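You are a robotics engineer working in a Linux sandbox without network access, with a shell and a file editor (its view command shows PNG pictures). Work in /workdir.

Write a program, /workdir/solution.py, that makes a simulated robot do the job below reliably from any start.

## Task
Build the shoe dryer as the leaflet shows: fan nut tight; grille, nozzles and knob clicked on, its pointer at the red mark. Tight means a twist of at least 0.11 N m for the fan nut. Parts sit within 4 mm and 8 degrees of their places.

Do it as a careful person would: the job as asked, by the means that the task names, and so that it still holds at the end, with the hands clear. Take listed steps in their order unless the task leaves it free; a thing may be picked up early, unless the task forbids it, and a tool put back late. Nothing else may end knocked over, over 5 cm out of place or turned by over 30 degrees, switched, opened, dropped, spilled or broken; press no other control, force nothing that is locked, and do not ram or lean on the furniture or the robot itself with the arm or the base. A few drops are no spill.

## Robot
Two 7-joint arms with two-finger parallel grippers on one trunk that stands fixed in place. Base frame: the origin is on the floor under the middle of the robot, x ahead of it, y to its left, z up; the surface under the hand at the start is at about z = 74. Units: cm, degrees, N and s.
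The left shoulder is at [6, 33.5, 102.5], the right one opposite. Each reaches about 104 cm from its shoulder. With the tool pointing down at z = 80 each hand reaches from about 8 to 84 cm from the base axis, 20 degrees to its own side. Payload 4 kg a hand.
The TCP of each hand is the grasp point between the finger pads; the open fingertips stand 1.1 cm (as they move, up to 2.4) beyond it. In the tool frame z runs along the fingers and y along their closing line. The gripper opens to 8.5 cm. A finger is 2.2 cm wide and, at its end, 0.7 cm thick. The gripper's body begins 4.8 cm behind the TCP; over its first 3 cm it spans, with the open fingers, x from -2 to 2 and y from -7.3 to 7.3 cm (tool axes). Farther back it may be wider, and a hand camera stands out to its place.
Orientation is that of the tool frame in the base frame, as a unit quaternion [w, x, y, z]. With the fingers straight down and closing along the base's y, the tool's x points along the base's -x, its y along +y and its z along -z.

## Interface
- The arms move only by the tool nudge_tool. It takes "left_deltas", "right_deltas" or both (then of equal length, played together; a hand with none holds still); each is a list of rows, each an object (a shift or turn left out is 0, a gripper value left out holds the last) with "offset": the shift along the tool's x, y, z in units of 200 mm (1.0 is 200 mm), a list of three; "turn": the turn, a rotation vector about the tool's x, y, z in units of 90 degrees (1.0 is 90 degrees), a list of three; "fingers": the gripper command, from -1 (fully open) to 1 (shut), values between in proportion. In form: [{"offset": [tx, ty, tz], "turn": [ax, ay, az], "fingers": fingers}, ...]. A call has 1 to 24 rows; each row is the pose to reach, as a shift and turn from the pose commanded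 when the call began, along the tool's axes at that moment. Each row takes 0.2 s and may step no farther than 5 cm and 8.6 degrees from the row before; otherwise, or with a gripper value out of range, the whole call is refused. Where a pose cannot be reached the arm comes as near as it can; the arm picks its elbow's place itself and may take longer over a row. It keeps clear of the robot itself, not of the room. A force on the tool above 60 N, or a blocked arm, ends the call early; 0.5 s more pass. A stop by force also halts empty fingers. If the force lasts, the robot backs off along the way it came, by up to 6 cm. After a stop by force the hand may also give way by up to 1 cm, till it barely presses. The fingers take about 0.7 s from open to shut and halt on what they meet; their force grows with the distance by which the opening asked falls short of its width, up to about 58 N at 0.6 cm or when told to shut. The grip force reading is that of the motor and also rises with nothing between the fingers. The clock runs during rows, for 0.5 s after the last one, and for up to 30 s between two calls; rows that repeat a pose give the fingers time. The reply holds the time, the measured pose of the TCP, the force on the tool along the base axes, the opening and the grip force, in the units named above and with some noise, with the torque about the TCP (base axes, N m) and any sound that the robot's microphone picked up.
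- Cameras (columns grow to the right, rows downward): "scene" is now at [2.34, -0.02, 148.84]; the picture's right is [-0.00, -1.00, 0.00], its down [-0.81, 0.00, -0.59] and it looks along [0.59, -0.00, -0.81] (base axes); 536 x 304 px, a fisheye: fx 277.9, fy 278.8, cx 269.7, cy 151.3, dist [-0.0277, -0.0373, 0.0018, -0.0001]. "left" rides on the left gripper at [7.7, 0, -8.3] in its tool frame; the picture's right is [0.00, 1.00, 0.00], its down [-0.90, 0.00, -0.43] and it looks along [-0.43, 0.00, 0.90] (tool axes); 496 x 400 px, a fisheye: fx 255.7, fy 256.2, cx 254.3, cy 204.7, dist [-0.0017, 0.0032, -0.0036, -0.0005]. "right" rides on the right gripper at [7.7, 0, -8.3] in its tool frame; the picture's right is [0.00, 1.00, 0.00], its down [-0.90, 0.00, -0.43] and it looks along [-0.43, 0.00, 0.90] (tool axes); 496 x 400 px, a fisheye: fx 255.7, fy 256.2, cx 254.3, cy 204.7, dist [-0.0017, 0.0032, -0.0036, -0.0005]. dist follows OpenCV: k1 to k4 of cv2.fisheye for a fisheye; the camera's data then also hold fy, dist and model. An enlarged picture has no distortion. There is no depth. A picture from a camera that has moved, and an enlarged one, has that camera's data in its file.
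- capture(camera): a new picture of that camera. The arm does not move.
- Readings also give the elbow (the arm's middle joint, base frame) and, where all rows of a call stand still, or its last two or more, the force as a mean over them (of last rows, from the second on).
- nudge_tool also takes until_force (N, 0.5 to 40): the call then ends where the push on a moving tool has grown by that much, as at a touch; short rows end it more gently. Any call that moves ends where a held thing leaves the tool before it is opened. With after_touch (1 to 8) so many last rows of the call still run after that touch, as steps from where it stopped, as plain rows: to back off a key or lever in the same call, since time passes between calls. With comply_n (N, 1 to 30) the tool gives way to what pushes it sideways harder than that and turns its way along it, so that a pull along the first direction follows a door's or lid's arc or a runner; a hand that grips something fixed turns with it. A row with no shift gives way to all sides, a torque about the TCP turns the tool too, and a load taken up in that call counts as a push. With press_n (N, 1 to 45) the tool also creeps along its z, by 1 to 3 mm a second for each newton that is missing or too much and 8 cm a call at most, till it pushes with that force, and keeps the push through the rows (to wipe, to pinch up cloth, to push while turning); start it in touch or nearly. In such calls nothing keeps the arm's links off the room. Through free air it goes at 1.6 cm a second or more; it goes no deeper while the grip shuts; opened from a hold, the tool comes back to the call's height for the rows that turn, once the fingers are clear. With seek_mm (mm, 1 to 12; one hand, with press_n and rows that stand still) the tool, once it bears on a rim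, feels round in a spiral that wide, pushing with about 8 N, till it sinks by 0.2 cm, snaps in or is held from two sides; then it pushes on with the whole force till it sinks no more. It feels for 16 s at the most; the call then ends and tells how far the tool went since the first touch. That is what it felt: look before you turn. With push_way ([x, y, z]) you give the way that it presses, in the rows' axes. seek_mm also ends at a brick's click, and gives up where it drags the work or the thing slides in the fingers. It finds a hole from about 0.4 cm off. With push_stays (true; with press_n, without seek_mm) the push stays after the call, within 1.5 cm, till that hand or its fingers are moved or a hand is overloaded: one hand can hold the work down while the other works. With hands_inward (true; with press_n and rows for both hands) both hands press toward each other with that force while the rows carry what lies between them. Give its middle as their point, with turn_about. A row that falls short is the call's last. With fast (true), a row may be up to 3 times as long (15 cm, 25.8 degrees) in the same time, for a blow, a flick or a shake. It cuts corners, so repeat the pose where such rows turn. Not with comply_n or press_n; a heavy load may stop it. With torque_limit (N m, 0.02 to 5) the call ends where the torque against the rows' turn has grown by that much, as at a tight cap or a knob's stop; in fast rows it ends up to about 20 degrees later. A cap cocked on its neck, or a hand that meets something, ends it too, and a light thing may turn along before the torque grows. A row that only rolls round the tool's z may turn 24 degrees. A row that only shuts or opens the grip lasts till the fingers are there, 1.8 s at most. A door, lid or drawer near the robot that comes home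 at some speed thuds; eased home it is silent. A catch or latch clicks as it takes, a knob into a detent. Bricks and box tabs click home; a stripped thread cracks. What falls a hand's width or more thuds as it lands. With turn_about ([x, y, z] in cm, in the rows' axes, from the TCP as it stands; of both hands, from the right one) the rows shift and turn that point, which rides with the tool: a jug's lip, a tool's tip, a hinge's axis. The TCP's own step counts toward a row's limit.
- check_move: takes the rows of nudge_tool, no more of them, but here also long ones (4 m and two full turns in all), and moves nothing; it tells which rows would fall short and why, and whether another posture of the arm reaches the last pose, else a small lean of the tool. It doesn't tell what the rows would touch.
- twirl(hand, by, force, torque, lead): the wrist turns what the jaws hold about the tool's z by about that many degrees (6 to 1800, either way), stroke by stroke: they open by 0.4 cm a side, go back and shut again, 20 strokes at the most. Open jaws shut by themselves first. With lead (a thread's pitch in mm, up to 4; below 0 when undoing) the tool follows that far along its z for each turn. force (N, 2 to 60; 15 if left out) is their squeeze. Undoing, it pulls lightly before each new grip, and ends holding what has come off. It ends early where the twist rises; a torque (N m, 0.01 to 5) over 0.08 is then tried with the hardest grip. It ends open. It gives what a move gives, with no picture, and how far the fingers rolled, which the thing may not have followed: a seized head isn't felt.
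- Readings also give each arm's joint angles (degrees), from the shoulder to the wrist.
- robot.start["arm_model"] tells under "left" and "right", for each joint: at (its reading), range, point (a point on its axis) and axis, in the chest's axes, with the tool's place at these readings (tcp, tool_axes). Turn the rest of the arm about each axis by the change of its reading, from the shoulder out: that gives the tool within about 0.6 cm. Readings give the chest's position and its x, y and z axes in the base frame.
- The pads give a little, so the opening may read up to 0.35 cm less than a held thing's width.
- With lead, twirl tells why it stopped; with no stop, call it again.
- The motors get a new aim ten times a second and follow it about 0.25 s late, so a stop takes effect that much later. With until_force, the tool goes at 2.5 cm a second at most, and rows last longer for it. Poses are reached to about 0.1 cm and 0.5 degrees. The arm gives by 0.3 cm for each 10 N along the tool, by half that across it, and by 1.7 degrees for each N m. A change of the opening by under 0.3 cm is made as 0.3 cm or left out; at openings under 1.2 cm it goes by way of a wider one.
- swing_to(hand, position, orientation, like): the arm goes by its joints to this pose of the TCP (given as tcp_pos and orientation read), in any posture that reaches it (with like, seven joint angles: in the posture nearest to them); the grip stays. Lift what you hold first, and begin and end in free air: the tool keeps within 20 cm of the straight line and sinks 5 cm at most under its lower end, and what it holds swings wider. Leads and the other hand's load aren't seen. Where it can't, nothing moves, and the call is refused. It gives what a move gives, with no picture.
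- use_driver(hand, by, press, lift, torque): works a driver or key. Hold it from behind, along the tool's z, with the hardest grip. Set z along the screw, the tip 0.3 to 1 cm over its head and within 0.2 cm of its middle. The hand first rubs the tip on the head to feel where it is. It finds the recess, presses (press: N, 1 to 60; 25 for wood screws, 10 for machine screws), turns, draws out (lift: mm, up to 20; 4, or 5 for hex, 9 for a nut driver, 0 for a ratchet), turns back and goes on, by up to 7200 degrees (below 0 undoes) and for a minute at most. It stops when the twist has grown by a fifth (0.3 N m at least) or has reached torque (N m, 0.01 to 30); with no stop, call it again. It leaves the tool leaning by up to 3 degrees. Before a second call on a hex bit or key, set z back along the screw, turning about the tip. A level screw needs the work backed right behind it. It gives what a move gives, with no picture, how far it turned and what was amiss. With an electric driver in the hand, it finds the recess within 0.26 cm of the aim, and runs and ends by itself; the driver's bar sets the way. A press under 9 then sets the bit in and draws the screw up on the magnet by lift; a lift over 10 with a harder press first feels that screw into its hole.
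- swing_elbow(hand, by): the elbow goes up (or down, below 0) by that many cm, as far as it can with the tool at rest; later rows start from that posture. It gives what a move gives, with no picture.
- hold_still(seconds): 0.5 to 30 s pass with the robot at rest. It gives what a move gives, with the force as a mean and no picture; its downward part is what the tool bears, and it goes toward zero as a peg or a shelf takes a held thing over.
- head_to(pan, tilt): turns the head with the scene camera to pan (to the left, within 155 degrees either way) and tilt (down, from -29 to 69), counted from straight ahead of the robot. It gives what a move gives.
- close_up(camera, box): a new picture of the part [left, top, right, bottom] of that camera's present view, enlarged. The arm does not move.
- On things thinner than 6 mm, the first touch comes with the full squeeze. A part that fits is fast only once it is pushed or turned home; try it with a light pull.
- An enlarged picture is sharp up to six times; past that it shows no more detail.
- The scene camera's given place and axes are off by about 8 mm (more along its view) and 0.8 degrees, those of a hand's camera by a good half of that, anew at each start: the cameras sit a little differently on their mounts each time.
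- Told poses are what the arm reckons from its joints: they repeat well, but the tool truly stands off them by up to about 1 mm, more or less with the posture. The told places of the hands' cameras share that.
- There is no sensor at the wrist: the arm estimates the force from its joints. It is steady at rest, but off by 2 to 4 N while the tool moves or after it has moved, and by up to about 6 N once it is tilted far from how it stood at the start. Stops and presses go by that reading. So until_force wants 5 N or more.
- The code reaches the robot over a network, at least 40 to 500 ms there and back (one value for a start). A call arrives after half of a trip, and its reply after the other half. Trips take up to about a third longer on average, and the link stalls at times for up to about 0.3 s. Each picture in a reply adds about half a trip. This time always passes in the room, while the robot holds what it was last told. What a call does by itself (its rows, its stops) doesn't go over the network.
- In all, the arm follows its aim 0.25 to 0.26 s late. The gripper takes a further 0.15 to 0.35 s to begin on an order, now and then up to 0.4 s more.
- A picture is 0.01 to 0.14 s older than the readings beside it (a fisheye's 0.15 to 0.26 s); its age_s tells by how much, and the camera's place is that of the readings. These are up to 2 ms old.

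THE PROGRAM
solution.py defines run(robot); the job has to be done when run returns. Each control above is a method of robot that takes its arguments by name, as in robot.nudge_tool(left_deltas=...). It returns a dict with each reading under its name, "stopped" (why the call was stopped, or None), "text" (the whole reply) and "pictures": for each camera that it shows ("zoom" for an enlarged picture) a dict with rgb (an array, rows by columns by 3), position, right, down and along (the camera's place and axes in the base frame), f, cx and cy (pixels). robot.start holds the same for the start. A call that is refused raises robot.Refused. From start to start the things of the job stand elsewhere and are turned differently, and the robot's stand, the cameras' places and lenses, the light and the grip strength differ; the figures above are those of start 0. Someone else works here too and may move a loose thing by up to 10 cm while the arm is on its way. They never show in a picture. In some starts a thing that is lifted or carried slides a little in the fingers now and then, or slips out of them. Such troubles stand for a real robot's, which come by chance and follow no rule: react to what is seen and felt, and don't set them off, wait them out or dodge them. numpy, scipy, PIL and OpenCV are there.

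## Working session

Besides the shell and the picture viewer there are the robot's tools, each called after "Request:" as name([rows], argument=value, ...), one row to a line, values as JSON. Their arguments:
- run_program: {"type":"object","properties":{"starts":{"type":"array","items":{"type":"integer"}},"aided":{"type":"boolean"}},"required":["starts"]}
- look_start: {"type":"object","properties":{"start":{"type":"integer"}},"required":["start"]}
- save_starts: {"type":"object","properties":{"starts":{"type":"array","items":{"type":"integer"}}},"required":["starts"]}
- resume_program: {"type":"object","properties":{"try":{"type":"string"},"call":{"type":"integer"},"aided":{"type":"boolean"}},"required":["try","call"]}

Start 0 reads:
clock: 0.0
left_tcp_pos: [43.94, 13.58, 105.28]
left_orientation: [0.001, 0.0, 1.0, -0.001]
left_contact_force: [0.0, 0.0, 0.0]
left_moment: [0.0, 0.0, 0.0]
left_grip_width: 8.53
left_grasp_force: 0.0
left_joint angles: [-0.7, 20.7, -39.7, 84.8, 13.3, 79.1, 140.4]
left_elbow: [20.49, 33.88, 142.0]
right_tcp_pos: [41.33, -20.15, 108.44]
right_orientation: [0.0, 0.001, 1.0, 0.001]
right_contact_force: [0.0, 0.0, 0.0]
right_moment: [0.0, 0.0, 0.0]
right_grip_width: 8.53
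right_grasp_force: 0.1
right_joint angles: [-27.2, 18.1, -63.5, 88.2, 16.2, 83.7, 143.0]
right_elbow: [16.79, -39.5, 142.61]
chest position: [0.03, 0.01, 102.47]
chest axes: [[1.0, 0.0, 0.0], [0.0, 1.0, 0.0], [0.0, 0.0, 1.0]]
head pan, tilt: [-0.1, 53.9]
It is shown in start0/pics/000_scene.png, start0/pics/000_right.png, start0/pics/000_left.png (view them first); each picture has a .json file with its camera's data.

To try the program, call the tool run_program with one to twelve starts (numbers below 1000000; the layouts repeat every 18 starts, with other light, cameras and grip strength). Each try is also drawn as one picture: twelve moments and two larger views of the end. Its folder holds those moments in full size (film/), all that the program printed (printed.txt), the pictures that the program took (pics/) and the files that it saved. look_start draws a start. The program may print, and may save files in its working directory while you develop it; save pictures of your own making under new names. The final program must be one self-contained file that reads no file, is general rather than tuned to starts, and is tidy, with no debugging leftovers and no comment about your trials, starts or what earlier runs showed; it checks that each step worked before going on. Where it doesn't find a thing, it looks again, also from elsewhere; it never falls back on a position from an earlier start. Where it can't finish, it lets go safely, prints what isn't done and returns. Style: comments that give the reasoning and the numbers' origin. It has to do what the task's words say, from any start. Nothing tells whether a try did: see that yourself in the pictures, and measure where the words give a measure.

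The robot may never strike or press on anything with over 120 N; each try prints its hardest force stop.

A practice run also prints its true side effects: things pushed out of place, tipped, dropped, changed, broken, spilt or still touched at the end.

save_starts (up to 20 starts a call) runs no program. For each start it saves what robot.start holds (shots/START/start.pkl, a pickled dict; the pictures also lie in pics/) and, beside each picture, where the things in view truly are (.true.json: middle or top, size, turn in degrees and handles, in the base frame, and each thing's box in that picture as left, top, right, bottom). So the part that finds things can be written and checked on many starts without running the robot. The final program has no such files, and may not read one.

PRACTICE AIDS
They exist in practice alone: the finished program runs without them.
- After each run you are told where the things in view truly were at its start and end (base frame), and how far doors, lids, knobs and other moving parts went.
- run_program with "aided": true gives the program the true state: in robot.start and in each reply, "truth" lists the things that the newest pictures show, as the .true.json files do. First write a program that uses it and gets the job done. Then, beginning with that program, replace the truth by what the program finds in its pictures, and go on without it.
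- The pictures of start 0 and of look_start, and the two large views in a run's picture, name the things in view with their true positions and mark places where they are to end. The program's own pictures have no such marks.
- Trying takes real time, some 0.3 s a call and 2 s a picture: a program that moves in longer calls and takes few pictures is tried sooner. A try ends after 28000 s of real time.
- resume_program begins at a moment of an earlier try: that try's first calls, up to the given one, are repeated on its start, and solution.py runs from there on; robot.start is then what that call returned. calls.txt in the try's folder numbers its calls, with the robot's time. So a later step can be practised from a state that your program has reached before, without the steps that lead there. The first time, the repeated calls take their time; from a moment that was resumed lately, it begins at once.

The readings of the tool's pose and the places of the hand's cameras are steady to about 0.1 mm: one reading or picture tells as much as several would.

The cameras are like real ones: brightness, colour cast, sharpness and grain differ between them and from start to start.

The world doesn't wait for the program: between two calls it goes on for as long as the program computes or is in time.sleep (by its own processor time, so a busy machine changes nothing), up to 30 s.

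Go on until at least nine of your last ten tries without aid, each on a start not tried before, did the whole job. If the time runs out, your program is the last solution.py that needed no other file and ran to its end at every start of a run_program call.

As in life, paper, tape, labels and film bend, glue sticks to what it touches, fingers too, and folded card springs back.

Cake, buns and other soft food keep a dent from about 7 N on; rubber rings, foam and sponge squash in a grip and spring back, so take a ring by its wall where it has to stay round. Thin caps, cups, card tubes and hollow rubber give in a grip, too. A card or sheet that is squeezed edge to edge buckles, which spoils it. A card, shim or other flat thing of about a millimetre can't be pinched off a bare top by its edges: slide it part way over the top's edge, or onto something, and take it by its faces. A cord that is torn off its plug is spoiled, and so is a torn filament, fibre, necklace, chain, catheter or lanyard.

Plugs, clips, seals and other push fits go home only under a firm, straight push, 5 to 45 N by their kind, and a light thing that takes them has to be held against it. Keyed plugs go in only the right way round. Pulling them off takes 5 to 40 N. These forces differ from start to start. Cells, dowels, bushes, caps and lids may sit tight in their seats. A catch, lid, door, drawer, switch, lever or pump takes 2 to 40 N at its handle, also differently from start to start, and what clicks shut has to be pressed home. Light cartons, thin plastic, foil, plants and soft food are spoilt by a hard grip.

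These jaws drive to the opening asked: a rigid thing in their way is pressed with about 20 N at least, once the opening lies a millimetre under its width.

```bash
cd /workdir; ls -laR . | head -50; nproc; free -g; python3 -c "import cv2, numpy, scipy; print(cv2.__version__, numpy.__version__, scipy.__version__)"; for f in start0/pics/*.json; do echo $f; cat $f; echo; done
```

```text
.:
total 16
drwxr-xr-x  4 agent agent 4096 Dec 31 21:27 .
drwxr-xr-x 22 root  root  4096 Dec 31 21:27 ..
drwxr-xr-x  2 agent agent 4096 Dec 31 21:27 pics
drwxr-xr-x  3 agent agent 4096 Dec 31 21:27 start0

./pics:
total 8
drwxr-xr-x 2 agent agent 4096 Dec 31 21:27 .
drwxr-xr-x 4 agent agent 4096 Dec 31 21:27 ..

./start0:
total 12
drwxr-xr-x 3 agent agent 4096 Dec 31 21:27 .
drwxr-xr-x 4 agent agent 4096 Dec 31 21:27 ..
drwxr-xr-x 2 agent agent 4096 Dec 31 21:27 pics

./start0/pics:
total 848
drwxr-xr-x 2 agent agent   4096 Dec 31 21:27 .
drwxr-xr-x 3 agent agent   4096 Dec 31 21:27 ..
-rw-r--r-- 1 agent agent    270 Jan  1  1970 000_left.json
-rw-r--r-- 1 agent agent 271825 Jan  1  1970 000_left.png
-rw-r--r-- 1 agent agent    268 Jan  1  1970 000_right.json
-rw-r--r-- 1 agent agent 309954 Jan  1  1970 000_right.png
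-rw-r--r-- 1 agent agent    271 Jan  1  1970 000_scene.json
-rw-r--r-- 1 agent agent 259969 Jan  1  1970 000_scene.png
2
               total        used        free      shared  buff/cache   available
Mem:               3           0           3           0           0           3
Swap:              0           0           0
4.12.0 2.3.5 1.16.1
start0/pics/000_left.json
{"position": [36.26, 13.63, 113.62], "right": [-0.0001, 1.0, -0.0022], "down": [0.9023, 0.001, 0.4311], "along": [0.4311, -0.002, -0.9023], "f": 255.7, "cx": 254.3, "cy": 204.7, "fy": 256.2, "dist": [-0.0017, 0.0032, -0.0036, -0.0005], "model": "fisheye", "age_s": 0.16}
start0/pics/000_right.json
{"position": [33.71, -20.15, 116.83], "right": [0.0004, 1.0, 0.0009], "down": [0.9029, -0.0008, 0.43], "along": [0.43, 0.0006, -0.9029], "f": 255.7, "cx": 254.3, "cy": 204.7, "fy": 256.2, "dist": [-0.0017, 0.0032, -0.0036, -0.0005], "model": "fisheye", "age_s": 0.189}
start0/pics/000_scene.json
{"position": [2.34, -0.02, 148.84], "right": [-0.0019, -1.0, 0.0], "down": [-0.8077, 0.0016, -0.5896], "along": [0.5896, -0.0011, -0.8077], "f": 277.9, "cx": 269.7, "cy": 151.3, "fy": 278.8, "dist": [-0.0277, -0.0373, 0.0018, -0.0001], "model": "fisheye", "age_s": 0.229}
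```

View /workdir/start0/pics/000_scene.png

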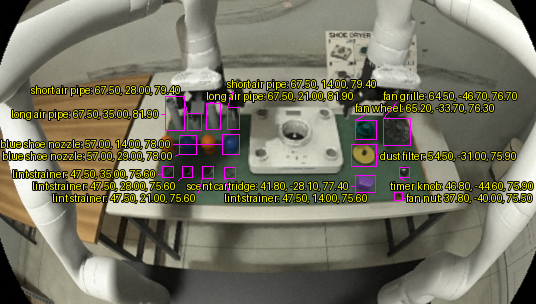

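View /workdir/start0/pics/000_left.png

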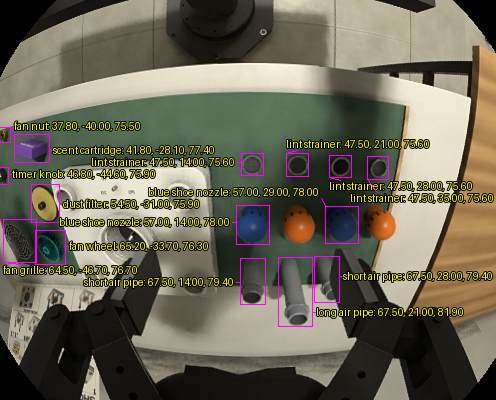

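View /workdir/start0/pics/000_right.png

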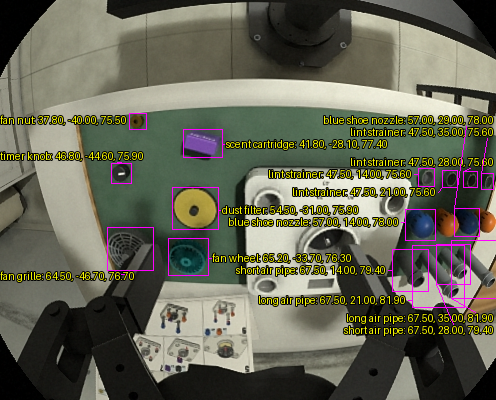

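Request:
save_starts(starts=[0,1,2,3,4,5,6,7,8,9,10,11,12,13,14,15,16,17])

```text
shots/0: start.pkl, pics/000_scene.true.json, pics/000_right.true.json, pics/000_left.true.json
shots/1: start.pkl, pics/000_scene.true.json, pics/000_right.true.json, pics/000_left.true.json
shots/2: start.pkl, pics/000_scene.true.json, pics/000_right.true.json, pics/000_left.true.json
shots/3: start.pkl, pics/000_scene.true.json, pics/000_right.true.json, pics/000_left.true.json
shots/4: start.pkl, pics/000_scene.true.json, pics/000_right.true.json, pics/000_left.true.json
shots/5: start.pkl, pics/000_scene.true.json, pics/000_right.true.json, pics/000_left.true.json
shots/6: start.pkl, pics/000_scene.true.json, pics/000_right.true.json, pics/000_left.true.json
shots/7: start.pkl, pics/000_scene.true.json, pics/000_right.true.json, pics/000_left.true.json
shots/8: start.pkl, pics/000_scene.true.json, pics/000_right.true.json, pics/000_left.true.json
shots/9: start.pkl, pics/000_scene.true.json, pics/000_right.true.json, pics/000_left.true.json
shots/10: start.pkl, pics/000_scene.true.json, pics/000_right.true.json, pics/000_left.true.json
shots/11: start.pkl, pics/000_scene.true.json, pics/000_right.true.json, pics/000_left.true.json
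shots/12: start.pkl, pics/000_scene.true.json, pics/000_right.true.json, pics/000_left.true.json
shots/13: start.pkl, pics/000_scene.true.json, pics/000_right.true.json, pics/000_left.true.json
shots/14: start.pkl, pics/000_scene.true.json, pics/000_right.true.json, pics/000_left.true.json
shots/15: start.pkl, pics/000_scene.true.json, pics/000_right.true.json, pics/000_left.true.json
shots/16: start.pkl, pics/000_scene.true.json, pics/000_right.true.json, pics/000_left.true.json
shots/17: start.pkl, pics/000_scene.true.json, pics/000_right.true.json, pics/000_left.true.json
```

Request:
look_start(start=1)

```text
clock: 0.0
left_tcp_pos: [51.36, 28.41, 104.67]
left_orientation: [0.001, -0.001, 1.0, 0.0]
left_contact_force: [0.0, 0.0, 0.0]
left_moment: [0.0, 0.0, 0.0]
left_grip_width: 8.5
left_grasp_force: 0.1
left_joint angles: [-34.1, 39.8, -77.1, 79.4, 38.7, 90.0, 140.6]
left_elbow: [27.29, 48.73, 135.2]
right_tcp_pos: [44.06, -13.02, 107.91]
right_orientation: [0.0, -0.001, 1.0, 0.0]
right_contact_force: [0.0, 0.0, 0.0]
right_moment: [0.0, 0.0, 0.0]
right_grip_width: 8.5
right_grasp_force: 0.1
right_joint angles: [4.8, 19.4, -32.9, 80.1, 10.4, 83.5, 142.7]
right_elbow: [19.7, -32.51, 142.31]
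chest position: [0.02, -0.0, 102.48]
chest axes: [[1.0, 0.0004, 0.0], [-0.0004, 1.0, 0.0], [0.0, 0.0, 1.0]]
head pan, tilt: [-20.8, 68.8]
pictures: runs/002_start1/pics/000_scene.png, runs/002_start1/pics/000_right.png, runs/002_start1/pics/000_left.png
```

View /workdir/runs/002_start1/pics/000_scene.png

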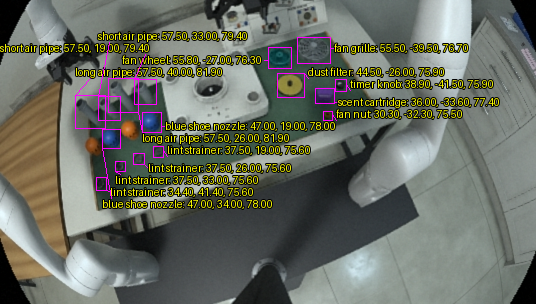

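```bash
cd /workdir; ls -R shots/0; cat shots/0/pics/000_scene.true.json; python3 -c "
import pickle
d=pickle.load(open('shots/0/start.pkl','rb'))
for k,v in d.items():
    if k=='pictures':
        for c,p in v.items(): print(c,{a:(b.shape if hasattr(b,'shape') and a=='rgb' else b) for a,b in p.items()})
    else: print(k,repr(v))
"
```

```text
shots/0:
pics
start.pkl

shots/0/pics:
000_left.json
000_left.png
000_left.true.json
000_right.json
000_right.png
000_right.true.json
000_scene.json
000_scene.png
000_scene.true.json
{"time_s": 0.0, "things": [{"name": "fan wheel", "centre": [65.2, -33.7, 76.3], "size": [7.6, 7.6, 2.8], "yaw": -180.0, "tilt": 0, "foot_top_z": [74.9, 77.7], "box": [355, 120, 376, 139]}, {"name": "dust filter", "centre": [54.5, -31.0, 75.9], "size": [8.6, 8.6, 2.0], "yaw": -90.0, "tilt": 0, "foot_top_z": [74.9, 76.9], "box": [351, 144, 376, 166]}, {"name": "scent cartridge", "centre": [41.8, -28.1, 77.4], "size": [5.0, 2.2, 5.0], "yaw": 73.0, "tilt": 0, "foot_top_z": [74.9, 79.9], "box": [355, 175, 375, 192]}, {"name": "lint strainer", "centre": [47.5, 14.0, 75.6], "size": [3.2, 3.2, 1.5], "yaw": -90.0, "tilt": 0, "foot_top_z": [74.9, 76.4], "box": [224, 167, 235, 178]}, {"name": "long air pipe", "centre": [67.5, 35.0, 81.9], "size": [4.0, 4.0, 14.0], "yaw": -90.0, "tilt": 0, "foot_top_z": [74.9, 88.9], "box": [165, 96, 184, 130]}, {"name": "lint strainer", "centre": [47.5, 21.0, 75.6], "size": [3.2, 3.2, 1.5], "yaw": -90.0, "tilt": 0, "foot_top_z": [74.9, 76.4], "box": [202, 166, 213, 178]}, {"name": "long air pipe", "centre": [67.5, 21.0, 81.9], "size": [4.0, 4.0, 14.0], "yaw": -90.0, "tilt": 0, "foot_top_z": [74.9, 88.9], "box": [206, 103, 220, 129]}, {"name": "lint strainer", "centre": [47.5, 28.0, 75.6], "size": [3.2, 3.2, 1.5], "yaw": -90.0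, "tilt": 0, "foot_top_z": [74.9, 76.4], "box": [182, 166, 192, 177]}, {"name": "short air pipe", "centre": [67.5, 14.0, 79.4], "size": [4.0, 4.0, 9.0], "yaw": -90.0, "tilt": 0, "foot_top_z": [74.9, 83.9], "box": [227, 107, 239, 129]}, {"name": "lint strainer", "centre": [47.5, 35.0, 75.6], "size": [3.2, 3.2, 1.5], "yaw": -90.0, "tilt": 0, "foot_top_z": [74.9, 76.4], "box": [162, 166, 173, 177]}, {"name": "short air pipe", "centre": [67.5, 28.0, 79.4], "size": [4.0, 4.0, 9.0], "yaw": -90.0, "tilt": 0, "foot_top_z": [74.9, 83.9], "box": [187, 113, 201, 130]}, {"name": "fan nut", "centre": [37.8, -40.0, 75.5], "size": [2.3, 2.3, 1.3], "yaw": -140.0, "tilt": 0, "foot_top_z": [74.9, 76.2], "box": [394, 192, 402, 200]}, {"name": "fan grille", "centre": [64.5, -46.7, 76.7], "size": [10.9, 10.9, 3.7], "yaw": -111.0, "tilt": 0, "foot_top_z": [74.9, 78.6], "box": [383, 118, 410, 145]}, {"name": "timer knob", "centre": [46.8, -44.6, 75.9], "size": [3.0, 3.0, 2.0], "yaw": 7.0, "tilt": 0, "foot_top_z": [74.9, 76.9], "box": [399, 167, 409, 177]}, {"name": "blue shoe nozzle", "centre": [57.0, 14.0, 78.0], "size": [5.1, 5.1, 6.2], "yaw": -90.0, "tilt": 0, "foot_top_z": [74.9, 81.1], "box": [222, 134, 239, 154]}, {"name": "blue shoe nozzle", "centre": [57.0, 29.0, 78.0], "size": [5.1, 5.1, 6.2], "yaw": -90.0, "tilt": 0, "foot_top_z": [74.9, 81.1], "box": [179, 135, 196, 154]}]}stopped None
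text 'clock: 0.0\nleft_tcp_pos: [43.94, 13.58, 105.28]\nleft_orientation: [0.001, 0.0, 1.0, -0.001]\nleft_contact_force: [0.0, 0.0, 0.0]\nleft_moment: [0.0, 0.0, 0.0]\nleft_grip_width: 8.53\nleft_grasp_force: 0.0\nleft_joint angles: [-0.7, 20.7, -39.7, 84.8, 13.3, 79.1, 140.4]\nleft_elbow: [20.49, 33.88, 142.0]\nright_tcp_pos: [41.33, -20.15, 108.44]\nright_orientation: [0.0, 0.001, 1.0, 0.001]\nright_contact_force: [0.0, 0.0, 0.0]\nright_moment: [0.0, 0.0, 0.0]\nright_grip_width: 8.53\nright_grasp_force: 0.1\nright_joint angles: [-27.2, 18.1, -63.5, 88.2, 16.2, 83.7, 143.0]\nright_elbow: [16.79, -39.5, 142.61]\nchest position: [0.03, 0.01, 102.47]\nchest axes: [[1.0, 0.0, 0.0], [0.0, 1.0, 0.0], [0.0, 0.0, 1.0]]\nhead pan, tilt: [-0.1, 53.9]'
clock 0.0
left_tcp_pos [43.94, 13.58, 105.28]
left_orientation [0.001, 0.0, 1.0, -0.001]
left_contact_force [0.0, 0.0, 0.0]
left_moment [0.0, 0.0, 0.0]
left_grip_width 8.53
left_grasp_force 0.0
left_joint angles [-0.7, 20.7, -39.7, 84.8, 13.3, 79.1, 140.4]
left_elbow [20.49, 33.88, 142.0]
right_tcp_pos [41.33, -20.15, 108.44]
right_orientation [0.0, 0.001, 1.0, 0.001]
right_contact_force [0.0, 0.0, 0.0]
right_moment [0.0, 0.0, 0.0]
right_grip_width 8.53
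right_grasp_force 0.1
right_joint angles [-27.2, 18.1, -63.5, 88.2, 16.2, 83.7, 143.0]
right_elbow [16.79, -39.5, 142.61]
chest position [0.03, 0.01, 102.47]
chest axes [[1.0, 0.0, 0.0], [0.0, 1.0, 0.0], [0.0, 0.0, 1.0]]
head pan, tilt [-0.1, 53.9]
scene {'position': array([ 2.3400e+00, -2.0000e-02,  1.4884e+02]), 'right': array([-0.0019, -1.    ,  0.    ]), 'down': array([-0.8077,  0.0016, -0.5896]), 'along': array([ 0.5896, -0.0011, -0.8077]), 'f': 277.9, 'cx': 269.7, 'cy': 151.3, 'fy': 278.8, 'dist': array([-0.0277, -0.0373,  0.0018, -0.0001]), 'model': 'fisheye', 'age_s': 0.229, 'rgb': (304, 536, 3)}
right {'position': array([ 33.71, -20.15, 116.83]), 'right': array([4.e-04, 1.e+00, 9.e-04]), 'down': array([ 9.029e-01, -8.000e-04,  4.300e-01]), 'along': array([ 4.300e-01,  6.000e-04, -9.029e-01]), 'f': 255.7, 'cx': 254.3, 'cy': 204.7, 'fy': 256.2, 'dist': array([-0.0017,  0.0032, -0.0036, -0.0005]), 'model': 'fisheye', 'age_s': 0.189, 'rgb': (400, 496, 3)}
left {'position': array([ 36.26,  13.63, 113.62]), 'right': array([-1.0e-04,  1.0e+00, -2.2e-03]), 'down': array([0.9023, 0.001 , 0.4311]), 'along': array([ 0.4311, -0.002 , -0.9023]), 'f': 255.7, 'cx': 254.3, 'cy': 204.7, 'fy': 256.2, 'dist': array([-0.0017,  0.0032, -0.0036, -0.0005]), 'model': 'fisheye', 'age_s': 0.16, 'rgb': (400, 496, 3)}
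arm_model {'left': {'at': [-0.69, 20.75, -39.67, 84.85, 13.28, 79.08, 140.38], 'range': [[-175.0, 175.0], [-126.0, 126.0], [-175.0, 175.0], [2.0, 145.0], [-175.0, 175.0], [-117.0, 117.0], [-175.0, 175.0]], 'point': [[6.0, 33.0, -12.84], [5.99, 33.54, 0.0], [13.44, 34.26, 19.67], [20.51, 33.86, 39.49], [35.9, 20.3, 35.73], [43.9, 13.65, 33.74], [43.91, 13.6, 17.0]], 'axis': [[0.0, 0.0, -1.0], [-0.012, 0.9999, 0.0], [0.3542, 0.0043, 0.9352], [0.5877, 0.7768, -0.2261], [0.7563, -0.6268, -0.1875], [0.638, 0.77, -0.0006], [0.0012, -0.0017, -1.0]], 'slides': [False, False, False, False, False, False, False], 'tcp': [43.93, 13.58, 2.79], 'tool_axes': [[-1.0, 0.0003, -0.0012], [0.0003, 1.0, -0.0017], [0.0012, -0.0017, -1.0]]}, 'right': {'at': [-27.17, 18.12, -63.51, 88.23, 16.19, 83.69, 142.97], 'range': [[-175.0, 175.0], [-126.0, 126.0], [-175.0, 175.0], [2.0, 145.0], [-175.0, 175.0], [-117.0, 117.0], [-175.0, 175.0]], 'point': [[6.0, -33.0, -12.84], [5.75, -33.48, 0.0], [11.28, -37.03, 20.0], [16.75, -39.52, 40.17], [32.95, -26.55, 38.07], [41.35, -20.21, 36.91], [41.34, -20.17, 20.17]], 'axis': [[0.0, 0.0, 1.0], [0.4566, 0.8897, 0.0], [-0.2766, 0.142, -0.9504], [-0.5531, 0.7853, 0.2783], [-0.794, -0.598, 0.1092], [-0.6015, 0.7989, 0.0013], [0.0002, -0.0015, 1.0]], 'slides': [False, False, False, False, False, False, False], 'tcp': [41.33, -20.15, 5.96], 'tool_axes': [[-1.0, 0.0009, 0.0002], [0.0009, 1.0, 0.0015], [-0.0002, 0.0015, -1.0]]}}
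```

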